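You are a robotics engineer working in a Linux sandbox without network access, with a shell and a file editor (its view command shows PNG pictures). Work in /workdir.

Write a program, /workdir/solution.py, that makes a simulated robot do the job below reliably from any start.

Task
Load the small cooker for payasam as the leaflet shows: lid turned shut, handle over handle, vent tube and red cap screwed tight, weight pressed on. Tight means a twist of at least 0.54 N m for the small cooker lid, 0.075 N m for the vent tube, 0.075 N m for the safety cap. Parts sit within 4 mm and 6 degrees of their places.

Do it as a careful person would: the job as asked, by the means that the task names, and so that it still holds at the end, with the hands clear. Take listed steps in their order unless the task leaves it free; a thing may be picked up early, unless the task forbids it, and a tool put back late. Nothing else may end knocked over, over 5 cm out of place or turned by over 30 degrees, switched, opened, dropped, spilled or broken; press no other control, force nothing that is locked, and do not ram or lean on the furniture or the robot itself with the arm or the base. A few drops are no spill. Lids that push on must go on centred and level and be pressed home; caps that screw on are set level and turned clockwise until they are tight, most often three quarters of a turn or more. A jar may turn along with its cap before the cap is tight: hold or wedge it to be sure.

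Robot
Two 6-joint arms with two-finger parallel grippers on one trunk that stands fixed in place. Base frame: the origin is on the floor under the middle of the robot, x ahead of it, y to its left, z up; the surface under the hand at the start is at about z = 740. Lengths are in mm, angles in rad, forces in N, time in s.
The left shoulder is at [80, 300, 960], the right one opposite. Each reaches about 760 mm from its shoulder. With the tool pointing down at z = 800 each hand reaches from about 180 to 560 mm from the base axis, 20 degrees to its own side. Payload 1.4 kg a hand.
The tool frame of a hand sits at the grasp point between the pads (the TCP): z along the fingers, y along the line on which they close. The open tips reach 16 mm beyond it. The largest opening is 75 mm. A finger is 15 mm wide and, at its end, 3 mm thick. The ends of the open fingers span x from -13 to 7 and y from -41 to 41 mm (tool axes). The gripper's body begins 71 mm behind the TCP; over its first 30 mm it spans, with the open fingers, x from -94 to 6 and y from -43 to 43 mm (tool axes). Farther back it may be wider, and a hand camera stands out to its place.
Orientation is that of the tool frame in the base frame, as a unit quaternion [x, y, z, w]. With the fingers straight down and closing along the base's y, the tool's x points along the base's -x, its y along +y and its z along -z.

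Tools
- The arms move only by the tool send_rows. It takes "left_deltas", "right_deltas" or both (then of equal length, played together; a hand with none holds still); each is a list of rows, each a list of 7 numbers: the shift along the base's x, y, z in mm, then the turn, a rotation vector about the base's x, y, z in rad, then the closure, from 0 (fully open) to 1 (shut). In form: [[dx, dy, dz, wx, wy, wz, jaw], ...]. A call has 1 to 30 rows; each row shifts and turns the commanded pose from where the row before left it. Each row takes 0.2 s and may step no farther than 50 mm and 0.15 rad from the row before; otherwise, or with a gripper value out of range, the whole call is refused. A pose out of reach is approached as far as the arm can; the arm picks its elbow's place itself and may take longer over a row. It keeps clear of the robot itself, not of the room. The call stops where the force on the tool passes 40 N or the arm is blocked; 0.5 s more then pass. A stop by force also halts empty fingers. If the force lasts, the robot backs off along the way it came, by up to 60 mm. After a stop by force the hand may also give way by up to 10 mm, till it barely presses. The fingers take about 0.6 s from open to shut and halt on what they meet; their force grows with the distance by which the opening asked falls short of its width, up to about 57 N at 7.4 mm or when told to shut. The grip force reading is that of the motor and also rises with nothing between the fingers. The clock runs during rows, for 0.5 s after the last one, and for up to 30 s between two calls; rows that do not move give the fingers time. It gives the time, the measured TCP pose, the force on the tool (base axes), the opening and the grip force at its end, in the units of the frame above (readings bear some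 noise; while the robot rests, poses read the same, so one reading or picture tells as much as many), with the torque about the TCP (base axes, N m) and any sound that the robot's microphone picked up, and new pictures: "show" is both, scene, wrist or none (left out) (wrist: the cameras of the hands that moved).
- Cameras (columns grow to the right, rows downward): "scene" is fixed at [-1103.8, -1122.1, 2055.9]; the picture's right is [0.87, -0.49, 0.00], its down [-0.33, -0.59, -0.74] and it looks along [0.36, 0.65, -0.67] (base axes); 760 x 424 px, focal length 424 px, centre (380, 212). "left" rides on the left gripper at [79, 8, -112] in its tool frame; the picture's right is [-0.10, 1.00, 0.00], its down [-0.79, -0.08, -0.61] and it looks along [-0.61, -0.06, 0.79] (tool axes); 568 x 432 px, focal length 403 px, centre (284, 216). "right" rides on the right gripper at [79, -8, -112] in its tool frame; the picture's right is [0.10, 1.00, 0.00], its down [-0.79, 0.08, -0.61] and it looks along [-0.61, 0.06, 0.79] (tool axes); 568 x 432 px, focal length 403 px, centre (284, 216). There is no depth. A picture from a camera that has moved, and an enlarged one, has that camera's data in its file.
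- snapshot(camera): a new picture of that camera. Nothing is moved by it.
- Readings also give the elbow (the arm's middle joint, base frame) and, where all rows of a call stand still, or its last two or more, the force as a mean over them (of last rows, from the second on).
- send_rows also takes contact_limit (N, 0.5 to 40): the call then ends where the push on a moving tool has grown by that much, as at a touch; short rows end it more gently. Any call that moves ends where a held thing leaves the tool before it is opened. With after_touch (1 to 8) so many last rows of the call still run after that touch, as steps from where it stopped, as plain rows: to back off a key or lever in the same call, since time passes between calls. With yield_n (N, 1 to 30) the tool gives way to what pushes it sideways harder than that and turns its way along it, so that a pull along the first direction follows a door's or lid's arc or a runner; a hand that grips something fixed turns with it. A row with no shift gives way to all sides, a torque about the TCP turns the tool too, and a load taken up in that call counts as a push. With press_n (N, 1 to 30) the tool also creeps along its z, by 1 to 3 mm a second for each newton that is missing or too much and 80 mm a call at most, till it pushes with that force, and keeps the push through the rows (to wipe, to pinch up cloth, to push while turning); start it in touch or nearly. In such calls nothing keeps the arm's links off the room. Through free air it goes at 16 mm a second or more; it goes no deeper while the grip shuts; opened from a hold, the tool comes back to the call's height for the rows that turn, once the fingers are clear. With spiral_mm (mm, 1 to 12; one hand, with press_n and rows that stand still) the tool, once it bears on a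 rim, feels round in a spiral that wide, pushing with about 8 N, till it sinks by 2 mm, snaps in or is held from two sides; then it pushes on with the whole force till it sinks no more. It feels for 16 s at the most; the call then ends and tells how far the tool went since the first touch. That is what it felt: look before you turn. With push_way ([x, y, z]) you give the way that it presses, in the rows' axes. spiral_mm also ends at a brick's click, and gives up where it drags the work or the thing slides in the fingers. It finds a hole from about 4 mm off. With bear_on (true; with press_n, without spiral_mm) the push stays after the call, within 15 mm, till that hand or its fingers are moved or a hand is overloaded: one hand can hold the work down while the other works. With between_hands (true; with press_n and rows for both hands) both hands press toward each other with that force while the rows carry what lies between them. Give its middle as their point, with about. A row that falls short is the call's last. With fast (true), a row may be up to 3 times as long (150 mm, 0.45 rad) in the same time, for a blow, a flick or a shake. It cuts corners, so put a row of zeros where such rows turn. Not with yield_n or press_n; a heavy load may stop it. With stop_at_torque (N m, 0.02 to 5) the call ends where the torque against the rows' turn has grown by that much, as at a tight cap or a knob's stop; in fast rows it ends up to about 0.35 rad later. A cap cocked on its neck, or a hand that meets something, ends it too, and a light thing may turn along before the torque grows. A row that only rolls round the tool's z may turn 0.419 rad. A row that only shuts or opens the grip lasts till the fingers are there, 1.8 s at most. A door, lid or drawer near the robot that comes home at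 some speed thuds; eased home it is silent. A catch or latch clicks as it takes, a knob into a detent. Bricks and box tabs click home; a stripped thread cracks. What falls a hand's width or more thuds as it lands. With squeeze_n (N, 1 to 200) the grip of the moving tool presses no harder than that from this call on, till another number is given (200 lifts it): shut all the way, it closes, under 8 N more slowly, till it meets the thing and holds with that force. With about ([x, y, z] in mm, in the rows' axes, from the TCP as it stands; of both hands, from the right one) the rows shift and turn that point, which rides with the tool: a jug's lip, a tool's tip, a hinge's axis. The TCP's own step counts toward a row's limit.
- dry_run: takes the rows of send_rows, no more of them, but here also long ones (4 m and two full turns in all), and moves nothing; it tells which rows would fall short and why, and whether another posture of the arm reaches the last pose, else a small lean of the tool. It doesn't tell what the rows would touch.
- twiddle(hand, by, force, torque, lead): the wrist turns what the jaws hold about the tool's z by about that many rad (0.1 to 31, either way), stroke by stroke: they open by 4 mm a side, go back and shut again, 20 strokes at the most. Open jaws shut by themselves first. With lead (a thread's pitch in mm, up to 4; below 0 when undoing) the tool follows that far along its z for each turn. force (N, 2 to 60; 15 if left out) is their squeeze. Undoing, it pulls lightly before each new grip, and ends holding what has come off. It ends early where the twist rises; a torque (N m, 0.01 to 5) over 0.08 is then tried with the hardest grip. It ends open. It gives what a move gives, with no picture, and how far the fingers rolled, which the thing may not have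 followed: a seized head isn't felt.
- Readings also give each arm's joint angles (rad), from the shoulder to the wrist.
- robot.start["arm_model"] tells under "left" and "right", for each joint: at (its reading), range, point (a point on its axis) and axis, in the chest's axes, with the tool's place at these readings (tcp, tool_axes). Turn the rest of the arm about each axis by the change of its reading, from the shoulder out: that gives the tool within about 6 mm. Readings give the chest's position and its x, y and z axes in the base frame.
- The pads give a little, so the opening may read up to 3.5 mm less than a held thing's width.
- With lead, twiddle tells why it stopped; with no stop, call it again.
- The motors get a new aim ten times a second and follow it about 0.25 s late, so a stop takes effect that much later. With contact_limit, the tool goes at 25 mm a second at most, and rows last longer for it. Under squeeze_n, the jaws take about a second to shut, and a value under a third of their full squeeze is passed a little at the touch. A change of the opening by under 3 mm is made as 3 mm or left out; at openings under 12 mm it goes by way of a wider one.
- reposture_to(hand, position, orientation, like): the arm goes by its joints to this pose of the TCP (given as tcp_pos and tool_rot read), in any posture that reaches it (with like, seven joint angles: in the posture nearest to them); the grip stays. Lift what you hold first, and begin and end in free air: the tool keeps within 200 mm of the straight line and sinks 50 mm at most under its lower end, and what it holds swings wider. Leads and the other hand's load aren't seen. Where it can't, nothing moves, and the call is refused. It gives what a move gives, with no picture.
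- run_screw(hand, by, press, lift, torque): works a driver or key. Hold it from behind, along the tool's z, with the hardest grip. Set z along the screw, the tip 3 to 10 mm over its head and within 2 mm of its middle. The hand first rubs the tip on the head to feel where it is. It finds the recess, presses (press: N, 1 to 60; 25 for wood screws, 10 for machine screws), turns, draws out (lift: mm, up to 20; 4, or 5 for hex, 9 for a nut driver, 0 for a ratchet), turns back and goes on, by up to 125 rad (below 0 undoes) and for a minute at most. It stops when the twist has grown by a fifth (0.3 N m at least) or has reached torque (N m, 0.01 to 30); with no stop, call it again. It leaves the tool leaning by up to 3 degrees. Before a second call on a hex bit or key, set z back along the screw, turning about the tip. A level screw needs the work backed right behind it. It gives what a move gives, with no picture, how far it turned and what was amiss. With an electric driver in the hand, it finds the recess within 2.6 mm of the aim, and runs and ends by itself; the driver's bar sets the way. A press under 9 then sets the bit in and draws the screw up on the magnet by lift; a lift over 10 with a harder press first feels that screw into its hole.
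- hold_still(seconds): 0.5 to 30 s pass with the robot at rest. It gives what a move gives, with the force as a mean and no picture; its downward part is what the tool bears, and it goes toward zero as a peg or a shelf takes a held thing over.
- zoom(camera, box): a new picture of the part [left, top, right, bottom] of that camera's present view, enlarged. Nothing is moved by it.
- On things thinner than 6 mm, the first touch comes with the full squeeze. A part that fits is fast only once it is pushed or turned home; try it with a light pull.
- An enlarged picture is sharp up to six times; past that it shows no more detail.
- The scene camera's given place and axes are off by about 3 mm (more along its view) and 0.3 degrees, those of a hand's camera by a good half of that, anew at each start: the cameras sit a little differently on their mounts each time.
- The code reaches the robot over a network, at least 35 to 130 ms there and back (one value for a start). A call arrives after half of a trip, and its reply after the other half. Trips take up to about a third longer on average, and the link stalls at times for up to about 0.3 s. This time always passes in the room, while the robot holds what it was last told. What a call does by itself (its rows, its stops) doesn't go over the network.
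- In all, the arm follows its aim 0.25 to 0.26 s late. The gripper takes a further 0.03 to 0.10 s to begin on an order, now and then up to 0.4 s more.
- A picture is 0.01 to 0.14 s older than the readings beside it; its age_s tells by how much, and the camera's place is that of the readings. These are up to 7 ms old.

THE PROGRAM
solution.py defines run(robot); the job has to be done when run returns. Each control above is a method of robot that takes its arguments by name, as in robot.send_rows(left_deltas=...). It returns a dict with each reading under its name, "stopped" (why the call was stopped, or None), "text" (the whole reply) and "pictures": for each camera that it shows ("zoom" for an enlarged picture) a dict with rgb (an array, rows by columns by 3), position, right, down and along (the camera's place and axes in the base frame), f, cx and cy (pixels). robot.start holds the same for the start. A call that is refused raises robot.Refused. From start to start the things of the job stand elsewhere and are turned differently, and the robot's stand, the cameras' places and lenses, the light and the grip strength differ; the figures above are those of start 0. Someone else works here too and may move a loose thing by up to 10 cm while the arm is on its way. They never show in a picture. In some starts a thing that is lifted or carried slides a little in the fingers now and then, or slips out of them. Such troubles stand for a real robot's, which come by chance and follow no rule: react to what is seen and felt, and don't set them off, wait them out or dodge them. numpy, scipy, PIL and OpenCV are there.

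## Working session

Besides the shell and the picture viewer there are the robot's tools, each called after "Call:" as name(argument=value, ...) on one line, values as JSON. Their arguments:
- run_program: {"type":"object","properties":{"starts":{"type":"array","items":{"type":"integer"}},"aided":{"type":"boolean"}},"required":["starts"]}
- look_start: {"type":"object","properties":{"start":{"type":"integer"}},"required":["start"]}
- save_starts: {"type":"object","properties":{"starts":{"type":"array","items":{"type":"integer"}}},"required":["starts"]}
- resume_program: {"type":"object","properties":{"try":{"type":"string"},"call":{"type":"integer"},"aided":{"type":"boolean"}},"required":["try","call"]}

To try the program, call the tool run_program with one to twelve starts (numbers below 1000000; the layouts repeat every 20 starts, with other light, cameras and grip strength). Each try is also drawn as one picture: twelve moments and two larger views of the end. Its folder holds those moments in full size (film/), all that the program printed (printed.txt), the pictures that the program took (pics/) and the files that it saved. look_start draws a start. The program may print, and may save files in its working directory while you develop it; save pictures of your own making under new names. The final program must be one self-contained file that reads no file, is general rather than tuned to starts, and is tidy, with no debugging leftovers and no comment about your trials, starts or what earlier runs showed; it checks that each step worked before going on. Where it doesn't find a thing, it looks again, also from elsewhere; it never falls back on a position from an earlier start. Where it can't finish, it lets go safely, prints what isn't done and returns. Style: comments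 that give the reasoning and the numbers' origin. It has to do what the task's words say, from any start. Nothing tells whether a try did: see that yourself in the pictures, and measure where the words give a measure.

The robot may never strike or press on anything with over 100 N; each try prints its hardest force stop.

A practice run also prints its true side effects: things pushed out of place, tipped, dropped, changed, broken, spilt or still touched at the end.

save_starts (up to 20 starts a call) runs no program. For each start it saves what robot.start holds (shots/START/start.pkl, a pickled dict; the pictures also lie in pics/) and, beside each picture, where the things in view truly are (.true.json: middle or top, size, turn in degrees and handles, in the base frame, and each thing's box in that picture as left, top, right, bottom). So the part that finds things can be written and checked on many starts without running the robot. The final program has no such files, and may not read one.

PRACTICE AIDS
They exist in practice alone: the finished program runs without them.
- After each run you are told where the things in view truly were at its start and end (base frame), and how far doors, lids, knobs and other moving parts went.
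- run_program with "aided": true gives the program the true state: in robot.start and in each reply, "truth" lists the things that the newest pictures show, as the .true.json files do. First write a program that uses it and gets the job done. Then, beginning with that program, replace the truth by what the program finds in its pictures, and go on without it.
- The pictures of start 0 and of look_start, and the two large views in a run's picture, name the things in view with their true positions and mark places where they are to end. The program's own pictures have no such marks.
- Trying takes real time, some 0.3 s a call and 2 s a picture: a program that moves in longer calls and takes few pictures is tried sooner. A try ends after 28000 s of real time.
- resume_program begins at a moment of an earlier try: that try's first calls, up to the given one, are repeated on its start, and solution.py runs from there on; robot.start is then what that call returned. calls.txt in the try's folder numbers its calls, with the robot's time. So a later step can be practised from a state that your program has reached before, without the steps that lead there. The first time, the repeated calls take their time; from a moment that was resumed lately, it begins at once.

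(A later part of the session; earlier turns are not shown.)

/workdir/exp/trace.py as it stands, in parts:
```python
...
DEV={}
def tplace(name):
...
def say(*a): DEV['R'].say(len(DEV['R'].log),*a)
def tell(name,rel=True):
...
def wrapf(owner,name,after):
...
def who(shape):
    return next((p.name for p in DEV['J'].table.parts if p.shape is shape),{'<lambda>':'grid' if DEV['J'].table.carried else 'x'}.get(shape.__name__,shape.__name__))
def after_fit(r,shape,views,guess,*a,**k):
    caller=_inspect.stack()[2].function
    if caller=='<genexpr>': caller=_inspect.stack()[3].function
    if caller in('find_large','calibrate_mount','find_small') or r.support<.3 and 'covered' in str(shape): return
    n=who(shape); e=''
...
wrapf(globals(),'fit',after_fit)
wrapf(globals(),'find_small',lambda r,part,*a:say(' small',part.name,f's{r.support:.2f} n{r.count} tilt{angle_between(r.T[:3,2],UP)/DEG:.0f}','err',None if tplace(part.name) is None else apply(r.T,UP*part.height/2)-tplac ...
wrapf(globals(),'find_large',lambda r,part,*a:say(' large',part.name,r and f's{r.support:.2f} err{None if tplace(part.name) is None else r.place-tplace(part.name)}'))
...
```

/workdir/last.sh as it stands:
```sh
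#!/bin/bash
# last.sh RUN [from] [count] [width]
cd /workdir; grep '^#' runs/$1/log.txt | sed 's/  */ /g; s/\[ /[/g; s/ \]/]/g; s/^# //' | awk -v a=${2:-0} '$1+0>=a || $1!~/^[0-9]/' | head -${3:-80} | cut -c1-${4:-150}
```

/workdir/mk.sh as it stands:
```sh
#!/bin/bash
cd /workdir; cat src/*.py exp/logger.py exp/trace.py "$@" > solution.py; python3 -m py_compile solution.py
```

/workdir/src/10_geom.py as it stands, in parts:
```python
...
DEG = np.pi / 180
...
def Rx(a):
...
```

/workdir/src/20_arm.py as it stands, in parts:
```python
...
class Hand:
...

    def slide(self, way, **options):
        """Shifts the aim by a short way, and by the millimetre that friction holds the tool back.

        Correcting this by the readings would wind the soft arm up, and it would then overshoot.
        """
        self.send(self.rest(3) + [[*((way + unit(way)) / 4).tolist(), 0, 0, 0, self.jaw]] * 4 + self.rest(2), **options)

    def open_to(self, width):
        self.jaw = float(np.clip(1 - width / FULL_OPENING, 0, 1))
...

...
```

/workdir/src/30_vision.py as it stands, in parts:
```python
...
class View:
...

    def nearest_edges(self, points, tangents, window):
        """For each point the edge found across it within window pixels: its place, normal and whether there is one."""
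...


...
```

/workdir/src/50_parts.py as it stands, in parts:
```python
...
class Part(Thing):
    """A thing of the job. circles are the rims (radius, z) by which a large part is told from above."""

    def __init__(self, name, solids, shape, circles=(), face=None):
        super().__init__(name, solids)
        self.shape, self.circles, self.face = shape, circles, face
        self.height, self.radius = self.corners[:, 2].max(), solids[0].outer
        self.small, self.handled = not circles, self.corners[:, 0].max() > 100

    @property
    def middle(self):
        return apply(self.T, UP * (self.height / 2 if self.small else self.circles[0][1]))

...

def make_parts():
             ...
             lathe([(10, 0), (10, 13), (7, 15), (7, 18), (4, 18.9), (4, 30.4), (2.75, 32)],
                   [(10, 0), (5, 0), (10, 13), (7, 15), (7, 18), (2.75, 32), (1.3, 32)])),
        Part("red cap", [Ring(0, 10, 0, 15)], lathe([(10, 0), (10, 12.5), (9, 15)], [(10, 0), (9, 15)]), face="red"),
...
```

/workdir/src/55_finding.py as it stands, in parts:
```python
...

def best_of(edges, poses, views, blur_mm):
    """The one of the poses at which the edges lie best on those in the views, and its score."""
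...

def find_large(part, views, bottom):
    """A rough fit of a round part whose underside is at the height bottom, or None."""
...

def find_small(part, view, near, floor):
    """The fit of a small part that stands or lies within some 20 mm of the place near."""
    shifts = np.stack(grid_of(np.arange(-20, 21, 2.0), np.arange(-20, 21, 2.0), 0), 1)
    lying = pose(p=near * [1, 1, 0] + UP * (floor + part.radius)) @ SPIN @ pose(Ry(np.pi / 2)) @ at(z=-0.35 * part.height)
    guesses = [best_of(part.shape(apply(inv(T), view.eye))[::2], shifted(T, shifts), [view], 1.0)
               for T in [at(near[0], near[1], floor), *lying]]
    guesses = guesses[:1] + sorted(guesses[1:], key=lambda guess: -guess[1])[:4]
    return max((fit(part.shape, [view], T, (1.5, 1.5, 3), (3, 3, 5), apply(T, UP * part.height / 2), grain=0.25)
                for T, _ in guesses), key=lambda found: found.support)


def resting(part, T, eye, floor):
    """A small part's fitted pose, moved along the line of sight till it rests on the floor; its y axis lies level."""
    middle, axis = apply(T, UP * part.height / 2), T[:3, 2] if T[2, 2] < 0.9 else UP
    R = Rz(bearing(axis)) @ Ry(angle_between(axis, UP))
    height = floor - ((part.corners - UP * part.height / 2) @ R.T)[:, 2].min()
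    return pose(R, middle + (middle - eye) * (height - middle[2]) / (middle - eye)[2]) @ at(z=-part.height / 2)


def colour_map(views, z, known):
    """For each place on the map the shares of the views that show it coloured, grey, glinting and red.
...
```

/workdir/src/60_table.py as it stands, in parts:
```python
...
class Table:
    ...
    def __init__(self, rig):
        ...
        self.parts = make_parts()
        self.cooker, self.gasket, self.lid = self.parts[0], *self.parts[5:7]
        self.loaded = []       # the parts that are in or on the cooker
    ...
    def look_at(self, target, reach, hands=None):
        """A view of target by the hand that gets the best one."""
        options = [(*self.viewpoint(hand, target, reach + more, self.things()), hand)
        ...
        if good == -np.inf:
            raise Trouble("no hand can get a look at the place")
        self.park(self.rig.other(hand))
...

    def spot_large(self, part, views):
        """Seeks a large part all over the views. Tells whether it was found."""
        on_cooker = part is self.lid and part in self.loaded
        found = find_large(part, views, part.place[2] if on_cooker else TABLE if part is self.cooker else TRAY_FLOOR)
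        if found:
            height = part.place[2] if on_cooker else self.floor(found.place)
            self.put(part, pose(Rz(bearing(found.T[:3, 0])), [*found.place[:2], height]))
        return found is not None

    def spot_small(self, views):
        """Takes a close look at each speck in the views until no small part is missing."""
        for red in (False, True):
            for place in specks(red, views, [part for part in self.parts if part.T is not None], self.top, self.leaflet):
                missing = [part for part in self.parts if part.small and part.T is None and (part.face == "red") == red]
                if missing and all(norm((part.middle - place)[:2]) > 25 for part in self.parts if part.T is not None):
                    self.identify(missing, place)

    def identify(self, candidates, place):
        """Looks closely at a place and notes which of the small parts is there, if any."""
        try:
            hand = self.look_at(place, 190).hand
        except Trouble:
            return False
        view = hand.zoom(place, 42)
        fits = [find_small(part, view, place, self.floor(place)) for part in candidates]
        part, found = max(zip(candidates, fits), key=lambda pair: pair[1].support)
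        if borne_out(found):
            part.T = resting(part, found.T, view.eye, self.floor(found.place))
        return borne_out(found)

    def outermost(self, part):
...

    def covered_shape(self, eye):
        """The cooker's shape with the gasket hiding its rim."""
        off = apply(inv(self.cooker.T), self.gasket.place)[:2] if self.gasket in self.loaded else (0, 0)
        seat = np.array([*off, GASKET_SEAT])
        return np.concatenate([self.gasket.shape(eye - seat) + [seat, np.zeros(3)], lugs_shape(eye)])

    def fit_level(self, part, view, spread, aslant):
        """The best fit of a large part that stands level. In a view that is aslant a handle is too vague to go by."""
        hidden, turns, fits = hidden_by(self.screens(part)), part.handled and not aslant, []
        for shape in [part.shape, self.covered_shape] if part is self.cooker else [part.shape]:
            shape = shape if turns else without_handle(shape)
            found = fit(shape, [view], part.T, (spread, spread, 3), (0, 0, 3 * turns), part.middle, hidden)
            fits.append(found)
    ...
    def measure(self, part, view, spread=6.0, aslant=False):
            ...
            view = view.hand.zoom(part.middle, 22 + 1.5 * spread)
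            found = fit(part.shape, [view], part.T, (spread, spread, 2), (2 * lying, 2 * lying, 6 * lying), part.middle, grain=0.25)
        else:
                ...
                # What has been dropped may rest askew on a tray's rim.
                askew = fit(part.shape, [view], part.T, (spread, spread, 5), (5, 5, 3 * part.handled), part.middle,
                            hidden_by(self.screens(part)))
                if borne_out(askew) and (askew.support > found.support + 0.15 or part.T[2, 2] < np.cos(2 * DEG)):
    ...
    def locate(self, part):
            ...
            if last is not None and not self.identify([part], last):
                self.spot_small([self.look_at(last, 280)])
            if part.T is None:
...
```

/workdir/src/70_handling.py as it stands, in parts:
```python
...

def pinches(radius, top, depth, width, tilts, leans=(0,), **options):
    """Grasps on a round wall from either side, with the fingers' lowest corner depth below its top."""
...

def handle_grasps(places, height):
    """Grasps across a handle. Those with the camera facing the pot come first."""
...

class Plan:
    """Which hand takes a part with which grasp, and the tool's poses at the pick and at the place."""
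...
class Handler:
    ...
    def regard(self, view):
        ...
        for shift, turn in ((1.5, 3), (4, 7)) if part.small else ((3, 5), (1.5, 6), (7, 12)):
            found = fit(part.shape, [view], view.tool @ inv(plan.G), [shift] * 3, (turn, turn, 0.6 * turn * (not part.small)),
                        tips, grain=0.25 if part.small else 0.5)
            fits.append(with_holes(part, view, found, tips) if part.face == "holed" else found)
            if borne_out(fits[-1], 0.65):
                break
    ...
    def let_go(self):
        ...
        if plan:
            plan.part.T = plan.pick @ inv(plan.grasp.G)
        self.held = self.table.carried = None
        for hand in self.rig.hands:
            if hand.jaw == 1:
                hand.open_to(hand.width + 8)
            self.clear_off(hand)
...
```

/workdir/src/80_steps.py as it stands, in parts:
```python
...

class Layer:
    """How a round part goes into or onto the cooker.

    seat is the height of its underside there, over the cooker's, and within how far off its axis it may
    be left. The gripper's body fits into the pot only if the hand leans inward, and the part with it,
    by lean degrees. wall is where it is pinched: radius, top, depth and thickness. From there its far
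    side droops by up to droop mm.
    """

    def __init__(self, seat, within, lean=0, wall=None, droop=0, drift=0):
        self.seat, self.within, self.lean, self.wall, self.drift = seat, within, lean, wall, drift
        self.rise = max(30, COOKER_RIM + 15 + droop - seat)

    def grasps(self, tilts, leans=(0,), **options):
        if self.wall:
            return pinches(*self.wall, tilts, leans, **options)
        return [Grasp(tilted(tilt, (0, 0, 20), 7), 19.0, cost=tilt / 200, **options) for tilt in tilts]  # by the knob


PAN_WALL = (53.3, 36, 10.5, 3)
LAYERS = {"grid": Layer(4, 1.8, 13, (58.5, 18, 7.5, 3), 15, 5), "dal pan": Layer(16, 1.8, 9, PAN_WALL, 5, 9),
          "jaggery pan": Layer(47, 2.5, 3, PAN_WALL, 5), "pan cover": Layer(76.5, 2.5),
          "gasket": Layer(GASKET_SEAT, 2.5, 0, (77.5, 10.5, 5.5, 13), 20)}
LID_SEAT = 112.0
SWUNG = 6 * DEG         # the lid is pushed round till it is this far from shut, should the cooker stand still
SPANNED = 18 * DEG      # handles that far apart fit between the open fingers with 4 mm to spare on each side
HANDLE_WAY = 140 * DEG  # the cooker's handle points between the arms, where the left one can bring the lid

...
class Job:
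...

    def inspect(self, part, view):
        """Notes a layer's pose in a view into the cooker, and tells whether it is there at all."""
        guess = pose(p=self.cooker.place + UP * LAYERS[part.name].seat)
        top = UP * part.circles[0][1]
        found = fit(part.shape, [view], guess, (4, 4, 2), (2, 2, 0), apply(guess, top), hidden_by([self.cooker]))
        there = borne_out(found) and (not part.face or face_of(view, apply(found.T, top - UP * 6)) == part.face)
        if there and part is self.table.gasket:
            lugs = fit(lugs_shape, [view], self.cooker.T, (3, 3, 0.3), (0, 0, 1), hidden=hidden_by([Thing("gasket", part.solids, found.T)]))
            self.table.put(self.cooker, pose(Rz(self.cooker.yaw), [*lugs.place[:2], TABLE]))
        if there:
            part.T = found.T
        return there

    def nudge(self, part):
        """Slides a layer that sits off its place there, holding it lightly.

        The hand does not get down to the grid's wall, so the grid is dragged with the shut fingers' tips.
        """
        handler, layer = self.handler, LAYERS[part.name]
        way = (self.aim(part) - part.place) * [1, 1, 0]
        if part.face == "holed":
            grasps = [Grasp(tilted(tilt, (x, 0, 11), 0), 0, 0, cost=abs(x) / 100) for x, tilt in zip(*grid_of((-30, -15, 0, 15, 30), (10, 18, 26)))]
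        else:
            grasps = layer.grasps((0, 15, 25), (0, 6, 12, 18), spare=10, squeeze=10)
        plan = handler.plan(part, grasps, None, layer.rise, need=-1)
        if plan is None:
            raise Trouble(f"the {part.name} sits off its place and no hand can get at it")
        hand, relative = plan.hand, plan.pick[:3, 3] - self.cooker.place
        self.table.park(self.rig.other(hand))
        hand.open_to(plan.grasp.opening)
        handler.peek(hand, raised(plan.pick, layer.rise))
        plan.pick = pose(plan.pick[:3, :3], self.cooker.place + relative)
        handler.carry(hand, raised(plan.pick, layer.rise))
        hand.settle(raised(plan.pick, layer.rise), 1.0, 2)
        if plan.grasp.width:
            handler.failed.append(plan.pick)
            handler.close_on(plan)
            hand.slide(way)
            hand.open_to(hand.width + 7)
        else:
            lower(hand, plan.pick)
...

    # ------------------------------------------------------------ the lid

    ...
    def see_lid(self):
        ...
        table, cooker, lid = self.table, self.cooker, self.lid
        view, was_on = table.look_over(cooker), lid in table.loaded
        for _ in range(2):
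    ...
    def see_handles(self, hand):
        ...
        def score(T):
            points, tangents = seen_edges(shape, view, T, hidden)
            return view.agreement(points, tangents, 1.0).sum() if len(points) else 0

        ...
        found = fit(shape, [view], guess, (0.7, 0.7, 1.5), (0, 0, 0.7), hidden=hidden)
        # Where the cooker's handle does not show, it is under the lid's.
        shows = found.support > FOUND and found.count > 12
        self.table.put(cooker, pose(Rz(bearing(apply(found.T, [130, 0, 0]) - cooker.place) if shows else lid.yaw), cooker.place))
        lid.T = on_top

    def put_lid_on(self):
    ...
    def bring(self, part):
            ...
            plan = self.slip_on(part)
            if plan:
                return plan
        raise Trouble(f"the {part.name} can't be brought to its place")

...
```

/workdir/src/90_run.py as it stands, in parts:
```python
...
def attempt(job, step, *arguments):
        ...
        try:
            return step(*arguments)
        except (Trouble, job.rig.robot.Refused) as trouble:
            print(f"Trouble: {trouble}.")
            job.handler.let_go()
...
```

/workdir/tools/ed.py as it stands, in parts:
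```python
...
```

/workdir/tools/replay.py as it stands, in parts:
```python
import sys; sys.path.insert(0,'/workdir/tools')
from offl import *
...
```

```bash
cd /workdir && cp -r src /tmp/src_c8 && cat > /tmp/e1.py <<'EOF'
import sys; sys.path.insert(0,'/workdir/tools')
from ed import *
# --- chamfer-like score
sub('src/30_vision.py','''    def nearest_edges(self''','''    def closeness(self, points, tangents, reach_mm):
        """Point by point the strength of the best edge within reach that runs about the given way.

        Unlike agreement, this makes no more of a bundle of streaks than of one outline.
        """
        size = 2 * int(reach_mm * self.pixels_per_mm(points.reshape(-1, 3).mean(0))) + 1
        if ("reach", size) not in self._edge_maps:
            edges, disc = self.edge_map(0.5), cv2.getStructuringElement(cv2.MORPH_ELLIPSE, (size, size))
            strength = norm(edges)
            self._edge_maps["reach", size] = np.array([cv2.dilate(strength * (edges @ way[:2] > 0.85 * strength), disc)
                                                       for way in heading(np.arange(12) * np.pi / 6)])
        uv = self.project(points)
        twice = 2 * bearing(self.project(points + tangents) - uv) + np.pi
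        u, v = np.moveaxis(np.clip(np.round(uv), 0, np.array(self.free.shape[::-1]) - 1).astype(int), -1, 0)
        return self._edge_maps["reach", size][np.round(twice / (np.pi / 6)).astype(int) % 12, v, u]

    def nearest_edges(self''')
between('src/55_finding.py','def best_of(','def find_large(','''def best_of(edges, poses, views, blur_mm, measure=View.agreement):
    """The one of the poses at which the edges lie best on those in the views, and its score."""
    points, tangents = apply(poses, edges[:, 0]), edges[:, 1] @ poses[:, :3, :3].swapaxes(1, 2)
    score = sum(measure(view, points, tangents, blur_mm).mean(1) for view in views)
    return poses[score.argmax()], score.max()


def fit_part(part, view, guess, shifts, turns, about=None, hidden=None, shape=None):
    """Fits a part, or another shape that it has in this view.

    The grid's rims are faint. Its holes, laid in at the turn that suits best, fix its pose far better.
    """
    found = fit(shape or part.shape, [view], guess, shifts, turns, about, hidden, 0.25 if part.small else 0.5)
    if part.face != "holed":
        return found
    T, _ = best_of(HOLES, found.T @ pose(Rz(np.arange(60) * DEG)), [view], 1.0)
    return fit(lambda eye: np.concatenate([part.shape(eye), HOLES]), [view], T, (1.5, 1.5, 2), (*np.minimum(turns[:2], 2), 1),
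               found.place, hidden)


''')
between('src/55_finding.py','def find_small(','def resting(','''def find_small(part, view, near, floor):
    """The fit of a small part that stands or lies within some 20 mm of the place near, or None.

    On other things the steel parts' shapes reach a support of 0.46. The cap shows few edges, but nothing else is red.
    """
    shifts = np.stack(grid_of(np.arange(-21, 22, 1.5), np.arange(-21, 22, 1.5), 0), 1)
    centre = pose(p=near * [1, 1, 0] + UP * (floor + part.radius))
    lying = [T @ pose(Ry(tilt * DEG)) @ at(z=-0.35 * part.height) for T in centre @ SPIN for tilt in part.lies]
    guesses = [best_of(part.shape(apply(inv(T), view.eye))[::2], shifted(T, shifts), [view], 1.0, View.closeness)
               for T in [raised(centre, -part.radius), *lying]]
    guesses = guesses[:1] + sorted(guesses[1:], key=lambda guess: -guess[1])[:4]
    found = max((fit_part(part, view, T, (1.5, 1.5, 3), (3, 3, 5), apply(T, UP * part.height / 2)) for T, _ in guesses),
                key=lambda found: found.support)
    if not borne_out(found, 0.25 if part.face == "red" else 0.5):
        return None
    red = np.median(sample(view.greenness(), view.project((found.points + found.points.mean(0)) / 2))) < -0.4
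    return found if red == (part.face == "red") else None


''')
sub('src/50_parts.py','''    """A thing of the job. circles are the rims (radius, z) by which a large part is told from above."""

    def __init__(self, name, solids, shape, circles=(), face=None):
        super().__init__(name, solids)
        self.shape, self.circles, self.face = shape, circles, face
''','''    """A thing of the job.

    circles are the rims (radius, z) by which a large part is told from above, and lies the tilts (degrees)
    at which a small one can rest on its side.
    """

    def __init__(self, name, solids, shape, circles=(), face=None, lies=(90,)):
        super().__init__(name, solids)
        self.shape, self.circles, self.face, self.lies = shape, circles, face, lies
''')
sub('src/50_parts.py','(2.75, 32), (1.3, 32)])),','(2.75, 32), (1.3, 32)]), lies=(90, 109)),')
sub('src/60_table.py','''        fits = [find_small(part, view, place, self.floor(place)) for part in candidates]
        part, found = max(zip(candidates, fits), key=lambda pair: pair[1].support)
        if borne_out(found):
            part.T = resting(part, found.T, view.eye, self.floor(found.place))
        return borne_out(found)
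''','''        fits = {part: find_small(part, view, place, self.floor(place)) for part in candidates}
        part = max(fits, key=lambda part: fits[part].support if fits[part] else 0)
        if fits[part]:
            part.T = resting(part, fits[part].T, view.eye, self.floor(fits[part].place))
        return fits[part] is not None
''')
sub('src/60_table.py','''            found = fit(shape, [view], part.T, (spread, spread, 3), (0, 0, 3 * turns), part.middle, hidden)''',
'''            found = fit_part(part, view, part.T, (spread, spread, 3), (0, 0, 3 * turns), part.middle, hidden, shape)''')
sub('src/60_table.py','''            found = fit(part.shape, [view], part.T, (spread, spread, 2), (2 * lying, 2 * lying, 6 * lying), part.middle, grain=0.25)''',
'''            found = fit_part(part, view, part.T, (spread, spread, 2), (2 * lying, 2 * lying, 6 * lying), part.middle)''')
sub('src/60_table.py','''                askew = fit(part.shape, [view], part.T, (spread, spread, 5), (5, 5, 3 * part.handled), part.middle,
                            hidden_by(self.screens(part)))''','''                askew = fit_part(part, view, part.T, (spread, spread, 5), (5, 5, 3 * part.handled), part.middle,
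                                 hidden_by(self.screens(part)))''')
sub('src/70_handling.py','''            found = fit(part.shape, [view], view.tool @ inv(plan.G), [shift] * 3, (turn, turn, 0.6 * turn * (not part.small)),
                        tips, grain=0.25 if part.small else 0.5)
            fits.append(with_holes(part, view, found, tips) if part.face == "holed" else found)
''','''            fits.append(fit_part(part, view, view.tool @ inv(plan.G), [shift] * 3, (turn, turn, 0.6 * turn * (not part.small)), tips))
''')
# --- handles
sub('src/80_steps.py','''            return view.agreement(points, tangents, 1.0).sum() if len(points) else 0''','''            return view.closeness(points, tangents, 0.8).sum() if len(points) else 0''')
sub('src/80_steps.py','''        # Where the cooker's handle does not show, it is under the lid's.
        shows = found.support > FOUND and found.count > 12
        self.table.put(cooker, pose(Rz(bearing(apply(found.T, [130, 0, 0]) - cooker.place) if shows else lid.yaw), cooker.place))
        lid.T = on_top
''','''        if found.support > FOUND and found.count > 12:  # once in line, the cooker's handle does not show
            self.table.put(cooker, pose(Rz(bearing(apply(found.T, [130, 0, 0]) - cooker.place)), cooker.place))
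            lid.T = on_top
''')
EOF
python3 /tmp/e1.py; cat src/*.py > /tmp/all.py; python3 -m py_compile /tmp/all.py; head -12 tools/dev.py
cat > /tmp/h2.py <<'EOF'
import sys,glob,re,os; sys.path.insert(0,'/workdir/tools')
from replay import *
shape=lambda eye: handle_outline(eye, 84, 85, 100)
for run in ('036_start0','037_start0','038_start0','039_start2','039_start3'):
    L=[(int(m[1]),float(m[2])-float(m[3])) for l in open(f'/workdir/runs/{run}/log.txt') if (m:=re.match(r'# (\d+) see_handles.* y(-?\d+) t.* y(-?\d+) t',l))]
    if not L: continue
    r=Rec(run); out=[]
    for i,true in L:
        v=r.view(i); lid=PARTS['lid']; lid.T=max((f for f in r.fits(i) if f[1]=='lid'),key=lambda f:f[5])[2]; hidden=hidden_by([lid]); c=lid.place-UP*112
        def score(T):
            p,t=seen_edges(shape,v,T,hidden); return v.closeness(p,t,.8).sum() if len(p) else 0
        g=max(pose(Rz(lid.yaw+np.arange(-42,12,.7)*DEG),c),key=score); F=fit(shape,[v],g,(.7,.7,1.5),(0,0,.7),hidden=hidden)
        out.append(f'{true:.0f}:{wrap(lid.yaw-bearing(apply(F.T,[130,0,0])-c))/DEG:.1f}/{F.support:.2f}/{F.count}')
    print(run,*out)
EOF
python3 /tmp/h2.py
```

```text
import glob, pickle, sys, time
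import numpy as np
np.set_printoptions(suppress=True,precision=2,linewidth=200)
for f in sorted(glob.glob('/workdir/src/*.py')): exec(compile(open(f).read(),f,'exec'),globals())
class FakeRobot:
    def __init__(s,st): s.start=st
def sheet(ims,cols,name,scale=1.0,flip=True):
    h,w=ims[0].shape[:2]; rows=(len(ims)+cols-1)//cols
    W=np.zeros((h*rows,w*cols,3),np.uint8)
    for i,im in enumerate(ims):
        im=np.clip(im,0,255).astype(np.uint8)
        im=cv2.resize(im,(w,h)) if im.shape[:2]!=(h,w) else im
036_start0 29:29.1/0.74/40 17:16.7/0.47/28 17:16.8/0.89/47 -2:21.5/0.05/2
039_start2 29:28.6/0.74/40 13:12.4/0.37/19 13:12.1/0.61/23 -2:38.0/0.08/4
039_start3 30:30.6/0.51/28 30:30.1/0.82/41 30:30.6/0.62/34 30:30.2/0.60/31 30:30.7/0.54/30 30:30.1/0.79/41 30:30.7/0.55/31 30:30.2/0.69/36 30:30.4/0.49/27 30:30.2/0.65/34 30:30.7/0.53/29 30:30.2/0.67/35 30:33.4/0.24/13 30:30.2/0.70/35 30:30.6/0.67/36 13:12.9/0.73/41 13:12.5/0.82/37 0:-4.1/0.14/3
```

```bash
cd /workdir && cat > /tmp/e2.py <<'EOF'
import sys; sys.path.insert(0,'/workdir/tools')
from ed import *
sub('src/70_handling.py','''class Plan:''','''def fingertips(way):
    """Tool poses, and their costs, at which the shut fingers stand on the origin and just reach it along way."""
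    yaw, tilt, lean = grid_of(np.arange(0, 360, 15), (0, 10, 18, 26), (-16, -8, 0, 8, 16))
    R = Rz(yaw * DEG) @ Ry(-tilt * DEG) @ DOWN @ Rx(lean * DEG)
    points = hand_balls(0)[:, :3] @ R.swapaxes(1, 2)
    lowest = points[..., 2].min(1, keepdims=True)
    points = np.where(points[..., 2:] < lowest[..., None] + 7, points, np.nan)
    aside = np.cross(UP, way)
    foot = np.nanmax(points @ way, 1, keepdims=True) * way + np.nanmean(points @ aside, 1, keepdims=True) * aside + lowest * UP
    return pose(R, -foot), (tilt + np.abs(lean)) / 200


class Plan:''')
between('src/80_steps.py','class Layer:','LID_SEAT = ','''class Layer:
    """How a round part goes into or onto the cooker.

    seat is the height of its underside there, over the cooker's, and within how far off its axis it may
    be left. push is where the fingertips slide it: how far ahead of its axis, and how high.
    The gripper's body fits into the pot only if the hand leans inward, and the part with it, by lean
    degrees. wall is where it is pinched: radius, top, depth and thickness. From there its far side
    droops by up to droop mm. Let go, it drifts toward that side by drift mm times its slope.
    """

    def __init__(self, seat, within, push, lean=0, wall=None, droop=0, drift=0):
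        self.seat, self.within, self.push, self.lean, self.wall, self.drift = seat, within, push, lean, wall, drift
        self.rise = max(30, COOKER_RIM + 15 + droop - seat)

    def grasps(self, tilts):
        if self.wall:
            return pinches(*self.wall, tilts)
        return [Grasp(tilted(tilt, (0, 0, 20), 7), 19.0, cost=tilt / 200) for tilt in tilts]  # by the knob


PAN_WALL = (53.3, 36, 10.5, 3)
LAYERS = {"grid": Layer(4, 2.2, (0, 11), 13, (58.5, 18, 7.5, 3), 15, 5),
          "dal pan": Layer(16, 2.0, (51.2, 30), 9, PAN_WALL, 5, 9),
          "jaggery pan": Layer(47, 2.7, (51.2, 30), 3, PAN_WALL, 5),
          "pan cover": Layer(76.5, 2.9, (-10, 17)),
          "gasket": Layer(GASKET_SEAT, 2.7, (70, 2), 0, (77.5, 10.5, 5.5, 13), 20)}
''')
between('src/70_handling.py','def pinches(','def handle_grasps','''def pinches(radius, top, depth, width, tilts):
    """Grasps on a round wall from either side, with the fingers' lowest corner depth below its top."""
    grasps = []
    for tilt, side in zip(*grid_of(tilts, (1, -1))):
        R = Ry(-tilt * DEG) @ DOWN
        finger = hand_balls(width)[:, :3] @ R.T
        x, _, z = finger[finger[:, 2].argmin()]
        grasps.append(Grasp(pose(R, (3 - x, side * radius, top - depth - z)), width, cost=tilt / 200))
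    return grasps


''')
between('src/80_steps.py','    def inspect(','    # ------------------------------------------------------------ the lid','''    def inspect(self, part, view):
        """Notes a layer's pose in a view into the cooker, and tells whether it is there at all."""
        guess = pose(p=self.cooker.place + UP * LAYERS[part.name].seat)
        top = UP * part.circles[0][1]
        for shifts, turns, least in ((4, 4, 2), (2, 2, 0), FOUND), ((14, 14, 6), (6, 6, 0), 0.5):
            found = fit_part(part, view, guess, shifts, turns, apply(guess, top), hidden_by([self.cooker]))
            if borne_out(found, least) and (not part.face or face_of(view, apply(found.T, top - UP * 6)) == part.face):
                break
        else:
            return False
        part.T = found.T
        if part is self.table.gasket:  # it hides the rim by which the cooker was measured
            lugs = fit(lugs_shape, [view], self.cooker.T, (3, 3, 0.3), (0, 0, 1), hidden=hidden_by([part]))
            self.table.put(self.cooker, pose(Rz(self.cooker.yaw), [*lugs.place[:2], TABLE]))
        return True

    def sits_right(self, part, grace):
        """Whether a layer is on its seat. One that rides on the rim below is 5 mm higher there, and over 2.3 mm aside."""
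        layer, index = LAYERS[part.name], self.layers.index(part)
        off = part.place - self.cooker.place - UP * layer.seat
        nested = not 0 < index < 4 or norm((part.place - self.layers[index - 1].place)[:2]) < 2.5 + grace
        level = angle_between(part.T[:3, 2], UP) < 2.5 * DEG
        return nested and level and off[2] < 4.5 + grace and norm(off[:2]) < min(3.4, layer.within + grace)

    def nudge(self, part, way, lag):
        """Slides a layer along way with the shut fingers. The soft arm has to aim farther by lag.

        They push at its rim from the inside. They don't get to the grid's rim, so they press on its plate and drag it.
        """
        table, handler, layer = self.table, self.handler, LAYERS[part.name]
        (radius, height), dragged = layer.push, part.face == "holed"
        poses, costs = fingertips(unit(way))
        poses = shifted(poses, self.aim(part) + radius * unit(way) + UP * height)
        options = [(*best_descent(hand, shifted(poses, poses[:, :3, 0] * [off, off, 0]), layer.rise, table.things(part), 0, -1,
                                  costs=costs + off / 100), hand) for hand in self.rig.hands for off in (0, 15, 30)[:1 + 2 * dragged]]
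        end, good, hand = max(options, key=lambda option: option[1])
        if good == -np.inf:
            raise Trouble(f"the {part.name} sits off its place and no hand can get at it")
        run_up = 0 if dragged else 8 * unit(way)
        start, was = shifted(end, -way - run_up), self.cooker.place
        table.park(self.rig.other(hand))
        hand.open_to(0)
        handler.peek(hand, raised(start, layer.rise))
        start, part.T = (shifted(T, self.cooker.place - was) for T in (start, part.T))
        handler.carry(hand, raised(start, layer.rise))
        hand.settle(raised(start, layer.rise), 1.0, 2)
        if not dragged:
            hand.move(raised(start, 22), 10)
            found = fit_part(part, hand.look(), part.T, (3, 3, 2), (0, 0, 0), hidden=hidden_by([self.cooker]))
            start = shifted(start, (found.place - part.place) * [1, 1, 0] * borne_out(found))
        if lower(hand, start) > 6:
            raise Trouble(f"the fingers don't get down to the {part.name}")
        hand.slide(run_up + way + lag * unit(way), **(dict(press_n=3, push_way=[0, 0, -1]) if dragged else {}))
        handler.rise(hand, layer.rise + 10)

    def load(self, part):
        """Gets a layer into its place. The longer that takes, the nearer to the task's 4 mm it is let be."""
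        lag, way = 4.0 if part.face == "holed" else 1.5, np.zeros(3)
        for count in range(9):
            if not self.inspect(part, self.draw_near()):
                self.table.locate(part)
                self.put_in(part)
            elif self.sits_right(part, 0.3 * max(count - 1, 0)):
                self.table.loaded.append(part)
                return
            else:
                way, before = (self.aim(part) - part.place) * [1, 1, 0], way
                lag = np.clip(lag + way @ unit(before), 0, 10)  # by as much as the last nudge fell short
                self.nudge(part, way, lag)
        raise Trouble(f"the {part.name} does not come to sit right")

''')
between('src/20_arm.py','    def slide(','    def open_to','''    def slide(self, way, **options):
        """Shifts the aim by a short way. Correcting that by the readings would wind the soft arm up, and it would overshoot."""
        self.send(self.rest(3) + [[*(way / 6).tolist(), 0, 0, 0, self.jaw]] * 6 + self.rest(2), **options)

''')
# --- lost parts
between('src/55_finding.py','def find_large(','def find_small(','''def find_large(part, views, bottom, askew):
    """A rough fit of a round part whose underside is at about the height bottom, or None."""
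    z = bottom + part.circles[0][1]
    for place, score in peaks(circle_score(views, [radius for radius, _ in part.circles], z), 8, 40):
        T = pose(p=place + UP * bottom)
        if part.handled:
            T, _ = best_of(part.shape(UP * 300), T @ pose(Rz(np.arange(0, 360, 1.5) * DEG)), views, 2.0)
        outline = apply(T, part.shape(UP * 300)[:, 0])
        view = max(views, key=lambda v: v.sees(outline).mean() - norm(v.eye - T[:3, 3]) / 1000)
        if score > 0.08 - 0.04 * askew and (not part.face or face_of(view, place + UP * (z - 6)) == part.face):
            found = fit_part(part, view, T, *(((6, 6, 10), (9, 9, 3)) if askew else ((3, 3, 4), (0.3, 0.3, 1.5))), place + UP * z)
            if borne_out(found, 0.5 if askew else 0.3, part.handled and found.support < 0.55):
                return found
    return None


''')
between('src/60_table.py','    def spot_large(','    def spot_small(','''    def spot_large(self, part, views):
        """Seeks a large part all over the views. Tells whether it was found.

        One that has been dropped may lean on another part, or on the cooker's rim.
        """
        on_cooker = part is self.lid and part in self.loaded
        found = find_large(part, views, part.place[2] if on_cooker else TABLE if part is self.cooker else TRAY_FLOOR, False)
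        if found:
            height = part.place[2] if on_cooker else self.floor(found.place)
            self.put(part, pose(Rz(bearing(found.T[:3, 0])), [*found.place[:2], height]))
        elif part is not self.cooker and not on_cooker:
            found = next(filter(None, (find_large(part, views, TRAY_FLOOR + height, True) for height in (12, 32, COOKER_RIM))), None)
            part.T = found.T if found else part.T
        return found is not None

''')
sub('src/60_table.py','''    def identify(self''','''    def look_round(self):
        """Finds all loose parts anew, since any of them may have been moved."""
        views = self.overview()
        for part in self.parts[1:]:
            if part.small and part not in self.loaded:
                part.T = None
            elif part not in self.loaded:
                self.spot_large(part, views)
        self.spot_small(views)

    def identify(self''')
sub('src/60_table.py','''        try:
            hand = self.look_at(place, 190).hand
        except Trouble:
            return False
        view = hand.zoom(place, 42)
''','''        view = self.look_at(place, 190)
        if view is None:
            return False
        view = view.hand.zoom(place, 42)
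''')
sub('src/60_table.py','''"""A view of target by the hand that gets the best one."""''','''"""A view of target by the hand that gets the best one, or None if it is out of sight for both."""''')
sub('src/60_table.py','''            raise Trouble("no hand can get a look at the place")''','''            return None''')
sub('src/60_table.py','''                self.spot_small([self.look_at(last, 280)])''','''                self.spot_small(list(filter(None, [self.look_at(last, 280)])))''')
sub('src/80_steps.py','''        view, was_on = table.look_over(cooker), lid in table.loaded''','''        view, was_on = table.look_over(cooker) or table.locate(cooker), lid in table.loaded''')
sub('src/70_handling.py','''        if plan:
            plan.part.T = plan.pick @ inv(plan.grasp.G)
''','''            plan.part.T = plan.pick @ inv(plan.grasp.G)
        elif plan:  # it has fallen, and is first sought beneath the hand
            was, now = plan.pick @ inv(plan.grasp.G), plan.hand.tool @ inv(plan.G)
            plan.part.T = pose(Rz(bearing(now[:3, 1]) - bearing(was[:3, 1])) @ was[:3, :3], [*now[:2, 3], was[2, 3]])
''')
sub('src/90_run.py','''        try:
            return step(*arguments)
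''','''        try:
            if tries_left in (3, 1) and job.table.top is not None:
                job.table.look_round()
            return step(*arguments)
''')
sub('exp/trace.py','''    if caller=='<genexpr>': caller=_inspect.stack()[3].function
''','''    k=2
    while caller in('<genexpr>','fit_part','<dictcomp>','<listcomp>'): k+=1; caller=_inspect.stack()[k].function
''')
sub('exp/trace.py','''{'<lambda>':'grid' if DEV['J'].table.carried else 'x'}.get(shape.__name__,shape.__name__))''','''{'fit_part':'grid'}.get(shape.__qualname__.split('.')[0],shape.__name__))''')
sub('exp/trace.py','''lambda r,part,*a:say(' small',part.name,f's{r.support:.2f} n{r.count} tilt{angle_between(r.T[:3,2],UP)/DEG:.0f}','err',None if tplace(part.name) is None else apply(r.T,UP*part.height/2)-tplace(part.name)))''',
'''lambda r,part,*a:say(' small',part.name,*((f's{r.support:.2f} n{r.count} tilt{angle_between(r.T[:3,2],UP)/DEG:.0f}','err',None if tplace(part.name) is None else apply(r.T,UP*part.height/2)-tplace(part.name)) if r else ())))''')
open('/workdir/exp/trace.py','a').write('''wrapf(Job,'nudge',lambda r,s,p,w,l:say('nudged',p.name,w[:2],f'lag{l:.1f}',tell(p.name)))
''')
EOF
python3 /tmp/e2.py; cat src/*.py > /tmp/all.py; python3 -m py_compile /tmp/all.py
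cat > /tmp/n1.py <<'EOF'
import sys; sys.path.insert(0,'/workdir/tools')
from offl import *
J=offjob(2); t=J.table
for xy in ((350,-70),(400,-30)):
  J.cooker.T=pose(Rz(140*DEG),[*xy,740]); 
  for p in J.layers:
    L=LAYERS[p.name]; p.T=pose(p=J.cooker.place+UP*L.seat); out=[]; t0=time.time()
    for a in range(0,360,45):
        way=heading(a*DEG); poses,costs=fingertips(way); poses=shifted(poses,J.aim(p)+L.push[0]*way+UP*L.push[1]); dr=p.face=='holed'
        o=[(*best_descent(h,shifted(poses,poses[:,:3,0]*[off,off,0]),L.rise,t.things(p),0,-1,costs=costs+off/100),h) for h in J.rig.hands for off in (0,15,30)[:1+2*dr]]
        e,g,h=max(o,key=lambda x:x[1]); out.append(f'{g:.2f}{h.side[0]}')
        if dr: break
    print(xy,p.name,*out,round(time.time()-t0,1))
EOF
python3 /tmp/n1.py
```

```text
(350, -70) grid 0.70r 2.0
(350, -70) dal pan 0.96l 0.96l 1.00r 1.00r 1.00r 1.00r 1.00r 1.00r 3.8
(350, -70) jaggery pan 1.00r 0.96l 1.00r 1.00r 1.00r 1.00r 1.00r 1.00r 2.7
(350, -70) pan cover 1.00r 1.00r 1.00r 1.00r 1.00r 1.00r 1.00r 1.00r 2.6
(350, -70) gasket 0.80r 0.79r 0.80r 0.80r 0.80r 0.80r 0.80r 0.80r 1.6
(400, -30) grid -infl 2.5
(400, -30) dal pan 0.38r 0.28l 0.38r 0.32l -infl -infl -infl 0.33r 5.0
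(400, -30) jaggery pan 0.78l 0.91l 0.75l -infl -infl -infl -infl -infl 3.3
(400, -30) pan cover 0.96l 0.96l 0.96r 0.37r -infl -infl -infl 0.46r 2.9
(400, -30) gasket 0.76r 0.76l 0.80l 0.80r 0.80r 0.80r 0.80r 0.79r 1.5
```

```bash
cd /workdir && cat > exp/off.py <<'EOF'
_put=Job.put_in; _rng=np.random.default_rng(5)
def _put_off(s,part):
    aim=Job.aim; d=4.5*heading(_rng.uniform(0,6.28)); s.aim=lambda p: aim(s,p)+d
    try: _put(s,part)
    finally: del s.aim
Job.put_in=_put_off
UNTIL='gasket'
EOF
./mk.sh exp/state.py exp/land.py exp/off.py exp/m3.py
```

```text
(no output)
```

Call:
resume_program(try="039_start2", call=93, aided=true)

```text
start 2: the program ran to its end; ended at 1195 s after 437 calls; force stops 0; side effects: none; picture: runs/041_start2/film.png
truly, at the start (base frame, mm): small cooker middle [445.0, -130.0, 801.0], turned -180.0 degrees; cooker grid middle [549.0, 56.0, 753.0], turned 91.0 degrees; dal pan middle [360.0, -315.0, 762.0], turned 90.0 degrees; jaggery pan middle [497.0, -302.0, 762.0], turned 90.0 degrees; pan cover middle [374.0, 56.0, 758.0], turned -30.0 degrees; rubber gasket middle [467.0, -560.0, 749.0], turned 90.0 degrees; small cooker lid middle [437.0, 308.0, 769.0], turned 144.0 degrees; vent tube middle [616.0, -338.0, 750.0], turned -80.0 degrees; safety cap middle [346.0, -500.0, 751.0], turned 104.0 degrees; whistle weight middle [373.0, -424.0, 756.0], turned -143.0 degrees; green tray middle [435.0, -455.0, 746.0], turned -90.0 degrees; green tray middle [467.0, 195.0, 746.0], turned -89.0 degrees
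truly, at the end (base frame, mm): small cooker middle [312.0, -80.0, 801.0], turned 140.0 degrees; cooker grid middle [344.0, -108.0, 753.0], turned 7.0 degrees; jaggery pan middle [343.0, -107.0, 805.0], turned 152.0 degrees; pan cover middle [343.0, -107.0, 829.0], turned -151.0 degrees; rubber gasket middle [348.0, -107.0, 865.0], turned -39.0 degrees; small cooker lid middle [437.0, 308.0, 769.0], turned 144.0 degrees; vent tube middle [616.0, -338.0, 750.0], turned -80.0 degrees; safety cap middle [346.0, -500.0, 751.0], turned 104.0 degrees; whistle weight middle [375.0, -426.0, 757.0], turned -53.0 degrees; green tray middle [435.0, -455.0, 746.0], turned -90.0 degrees; cooker leaflet middle [748.0, -206.0, 873.0], turned -90.0 degrees; green tray middle [467.0, 195.0, 746.0], turned -89.0 degrees
Trouble: the cooker is not where it was.
Trouble: the cooker is not where it was.
Trouble: the cooker is not where it was.
Trouble: the cooker is not where it was.
Trouble: the cooker is not where it was.
Trouble: the cooker is not where it was.
Trouble: the cooker is not where it was.
CRASH Trouble('the cooker is not where it was')
```

```bash
cd /workdir; R=$(ls runs | tail -1); ./last.sh $R 0 2000 130 | grep -E "TROUBLE|nudged| inspect .* True|CHECK|CRASH|Error" | head -50
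```

```text
8 TROUBLE the cooker is not where it was
67 inspect grid True [-2.56 -1.75 4.62] TRUE[-2.71 -1.55 4.] y7 t0
78 nudged grid [2.56 1.75] lag4.0 TRUE[-1.71 -1.55 4.] y7 t0
81 inspect grid True [-2.53 -1.53 4.98] TRUE[-1.71 -1.55 4.] y7 t0
94 nudged grid [2.53 1.53] lag6.9 TRUE[-0.71 -0.55 4.] y7 t0
97 inspect grid True [-0.55 -0.62 4.68] TRUE[-0.71 -0.55 4.] y7 t0
97 CHECKPOINT grid
133 inspect dal pan True [1.53 -6.37 17.82] TRUE[1.29 -6.55 17.] y139 t1
146 nudged dal pan [-1.81 6.06] lag1.5 TRUE[-0.71 -0.55 16.] y138 t0
149 inspect dal pan True [-0.27 -0.06 17.1] TRUE[-0.71 -0.55 16.] y138 t0
149 CHECKPOINT dal pan
184 inspect jaggery pan True [-2.49 1.3 47.88] TRUE[-2.71 0.45 47.] y152 t0
199 nudged jaggery pan [2.36 -1.33] lag1.5 TRUE[-1.71 -0.55 47.] y152 t0
203 inspect jaggery pan True [-1.09 0.23 47.82] TRUE[-1.71 -0.55 47.] y152 t0
203 CHECKPOINT jaggery pan
243 inspect pan cover True [-2.16 2.02 76.16] TRUE[-2.71 1.45 76.] y-150 t0
257 nudged pan cover [1.61 -1.91] lag1.5 TRUE[-1.71 0.45 76.] y-151 t0
260 inspect pan cover True [-1.88 0.73 76.36] TRUE[-1.71 0.45 76.] y-151 t0
260 CHECKPOINT pan cover
294 inspect gasket True [3.96 0.76 123.72] TRUE[3.29 0.45 119.5] y-39 t2
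297 TROUBLE the cooker is not where it was
301 inspect gasket True [3.17 1.11 117.93] TRUE[3.29 0.45 119.5] y-39 t2
304 TROUBLE the cooker is not where it was
358 inspect gasket True [-2.23 1.42 123.26] TRUE[3.29 0.45 119.5] y-39 t2
362 TROUBLE the cooker is not where it was
367 inspect gasket True [-2.43 1.71 123.8] TRUE[3.29 0.45 119.5] y-39 t2
371 TROUBLE the cooker is not where it was
425 inspect gasket True [0.46 -0.52 123.51] TRUE[3.29 0.45 119.5] y-39 t2
428 TROUBLE the cooker is not where it was
432 inspect gasket True [-2.24 2.01 123.83] TRUE[3.29 0.45 119.5] y-39 t2
436 TROUBLE the cooker is not where it was
CRASH Traceback (most recent call last):
```

```bash
cd /workdir && cat > /tmp/e3.py <<'EOF'
import sys; sys.path.insert(0,'/workdir/tools')
from ed import *
between('src/60_table.py','    def covered_shape(','    def fit_level(','''    def covered_shape(self, eye):
        """What shows of the cooker and in it when the gasket hides its rim."""
        seats = {part: apply(inv(self.cooker.T), part.place) for part in (self.cover, self.gasket) if part in self.loaded}
        return np.concatenate([lugs_shape(eye), *(part.shape(eye - seat) + [seat, np.zeros(3)] for part, seat in seats.items())])

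''')
sub('src/60_table.py','''[part.shape, self.covered_shape] if part is self.cooker else [part.shape]:''','''[part.shape, self.covered_shape] if part is self.cooker and self.cover in self.loaded else [part.shape]:''')
sub('src/60_table.py','''self.cooker, self.gasket, self.lid = self.parts[0], *self.parts[5:7]''','''self.cooker, self.cover, self.gasket, self.lid = self.parts[0], *self.parts[4:7]''')
between('src/80_steps.py','''                break
        else:
            return False
        part.T = found.T''','    def sits_right','''                part.T = found.T
                return True
        return False

''')
sub('src/80_steps.py','''                self.table.loaded.append(part)
                return
            else:''','''                part.T = pose(p=[*part.place[:2], TABLE + LAYERS[part.name].seat])
                return self.table.loaded.append(part)
            else:''')
between('src/80_steps.py','''        start, was = shifted(end, -way - run_up)''','''        if lower(hand, start) > 6''','''        start, was = shifted(end, -way - run_up), self.cooker.place
        table.park(self.rig.other(hand))
        hand.open_to(0)
        if dragged:  # down there the camera does not see the grid, and the gripper has little room
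            handler.peek(hand, raised(start, layer.rise))
            start = shifted(start, self.cooker.place - was)
        table.go(hand, raised(start, layer.rise))
        hand.settle(raised(start, layer.rise), 1.0, 2)
        if not dragged:
            hand.move(raised(start, 22), 10, contact_limit=18)
            found = fit_part(part, hand.look(), part.T, (3, 3, 2), (0, 0, 0), hidden=hidden_by([self.cooker]))
            if not borne_out(found):
                raise Trouble(f"the {part.name} is not where it was")
            start = shifted(start, (found.place - part.place) * [1, 1, 0])
''')
EOF
python3 /tmp/e3.py; ./last.sh 041_start2 0 12 130; ./last.sh 041_start2 0 2000 130 | grep "fit nudge"; python3 tools/hits.py 041_start2 cooker 1 1.0 8
```

```text
5 fit fit_level cooker r s0.77 n214 d[2.13 0.2 -1.29] tilt0.0 err[3.7 -0.08 -1.29]
5 fit fit_level covered_shape r s0.40 n155 d[1.2 0.1 -1.59] tilt0.0 
5 plan cooker right 3.00 pick[351. -129. 843.] z[-0. -0. -1.] place[229. -20. 843.] z[0. 0. -1.] w30.0
8 fit fit_level cooker r s0.17 n18 d[2.23 4.99 1.23] tilt0.0 err[-57.07 -15.83 1.23]
8 TROUBLE the cooker is not where it was
11 fit fit_level cooker r s0.18 n51 d[-1.49 -4.01 -0.3] tilt0.0 err[-60.79 -24.83 -0.3]
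11 large cooker s0.68 err[3.6 -1.08 -0.45]
14 fit fit_level cooker r s0.57 n150 d[1.09 -1.06 -0.16] tilt0.0 err[4.69 -2.15 -0.16]
14 plan cooker right 3.00 pick[415. -112. 843.] z[0. -0. -1.] place[228. -16. 843.] z[0. 0. -1.] w30.0
17 fit fit_level cooker r s0.65 n65 d[-0.31 0.54 0.14] tilt0.0 err[4.37 -1.61 0.14]
17 fit fit_level covered_shape r s0.57 n65 d[0.07 0.13 -1.25] tilt0.0 
19 fit fit_level cooker r s0.64 n63 d[1.35 1.25 -0.76] tilt0.0 err[5.72 -0.35 -0.76]
140 fit nudge dal pan r s0.62 n86 d[0.19 0.47 0.47] tilt0.5 err[4.83 -0.27 1.29]
193 fit nudge jaggery pan r s0.54 n109 d[0.62 -0.89 1.05] tilt0.6 err[4.9 -0.59 1.93]
251 fit nudge pan cover r s0.73 n86 d[1.21 -0.87 -0.24] tilt0.5 err[6.05 -1.25 -0.08]
8 0.17 0.17 17
```

View /workdir/pics/a.png

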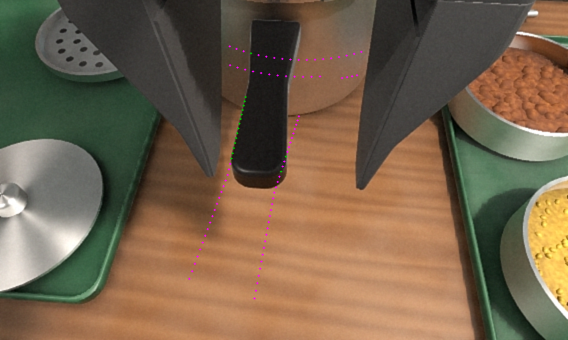

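```bash
cd /workdir && ./last.sh 038_start0 0 2000 150 | grep -E "TROUBLE|plan vent|lower|small vent|measure vent|grip" | sed -n 1,34p
```

```text
12 small vent tube s0.77 n147 tilt90 err [3. -1.36 -1.5]
12 plan vent tube right 0.57 pick[563. -339. 760.] z[-0.1 -0.6 -0.8] place[295. -588. 765.] z[-0.58 -0.21 -0.78] w20
18 fit measure vent tube r s0.66 n159 d[-1.95 0.49 -2.15] tilt90.6 err[1.19 -0.95 -2.31]
23 fit measure vent tube r s0.66 n161 d[0.64 2.86 -0.48] tilt90.4 err[1.76 1.94 -0.34]
28 fit measure vent tube r s0.72 n177 d[-0.21 -0.64 -0.38] tilt90.3 err[1.54 1.31 -0.25]
31 lower 6.7 [0.7 1.7 12.5]
31 TROUBLE the fingers met something beside the vent tube
41 small vent tube s0.80 n161 tilt90 err [2.89 -1.75 -0.2]
41 plan vent tube right 0.25 pick[561. -341. 764.] z[-0.01 -0.41 -0.91] place[282. -590. 766.] z[0.74 0. -0.68] w20
45 fit measure vent tube r s0.54 n127 d[-1.77 -0.5 -0.11] tilt90.4 err[1.15 -2.26 -0.22]
50 fit measure vent tube r s0.63 n147 d[1.05 1.34 0.9] tilt90.2 err[2.2 -0.92 1.02]
51 lower 17.9 [-5.4 0.3 5.2]
51 TROUBLE the fingers met something beside the vent tube
62 small vent tube s0.79 n157 tilt89 err [3.01 -1.5 -0.47]
62 plan vent tube right 0.07 pick[563. -339. 760.] z[-0.1 -0.59 -0.8] place[295. -588. 765.] z[-0.58 -0.21 -0.78] w20
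68 fit measure vent tube r s0.66 n160 d[-1.71 0.75 -0.86] tilt90.4 err[1.39 -0.8 -0.97]
73 fit measure vent tube r s0.64 n157 d[0.36 2.84 -0.77] tilt90.3 err[1.63 2.1 -0.59]
76 fit measure vent tube r s0.69 n168 d[-0.01 -0.18 -0.2] tilt90.4 err[1.68 1.9 -0.07]
81 lower 7.2 [2.6 3.5 10.9]
81 TROUBLE the fingers met something beside the vent tube
91 small vent tube s0.78 n151 tilt90 err [2.94 -1.95 0.01]
91 plan vent tube right -0.25 pick[561. -342. 764.] z[-0.01 -0.41 -0.91] place[282. -590. 766.] z[0.74 0. -0.68] w20
95 fit measure vent tube r s0.57 n133 d[-1.54 -0.28 0.28] tilt90.3 err[1.41 -2.23 0.2]
98 fit measure vent tube r s0.63 n146 d[-0.13 -0.05 0.23] tilt90.4 err[1.31 -2.3 0.28]
100 lower 3.2 [1.2 0. 1.5]
101 grip 18.9 [-0.7 -0.8 -1.2]
108 lower 0.2 [0.6 0.2 0.3]
115 small vent tube s0.83 n201 tilt1 err [2.04 -2.79 2.86]
115 plan vent tube right 2.37 pick[290. -589. 763.] z[0. 0. -1.] place[343. -146. 912.] z[0. 0. -1.] w20
119 fit measure vent tube r s0.57 n136 d[1. -0.65 2.] tilt0.0 err[3.1 -3.58 2.]
123 fit measure vent tube r s0.57 n141 d[-0.55 0.56 2.24] tilt0.0 err[2.55 -3.01 2.24]
126 lower 1.2 [-1.4 1.7 0.8]
127 grip 19.1 [1.1 -0.4 3.2]
137 lower 1.4 [-0.1 -0.1 0.8]
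```

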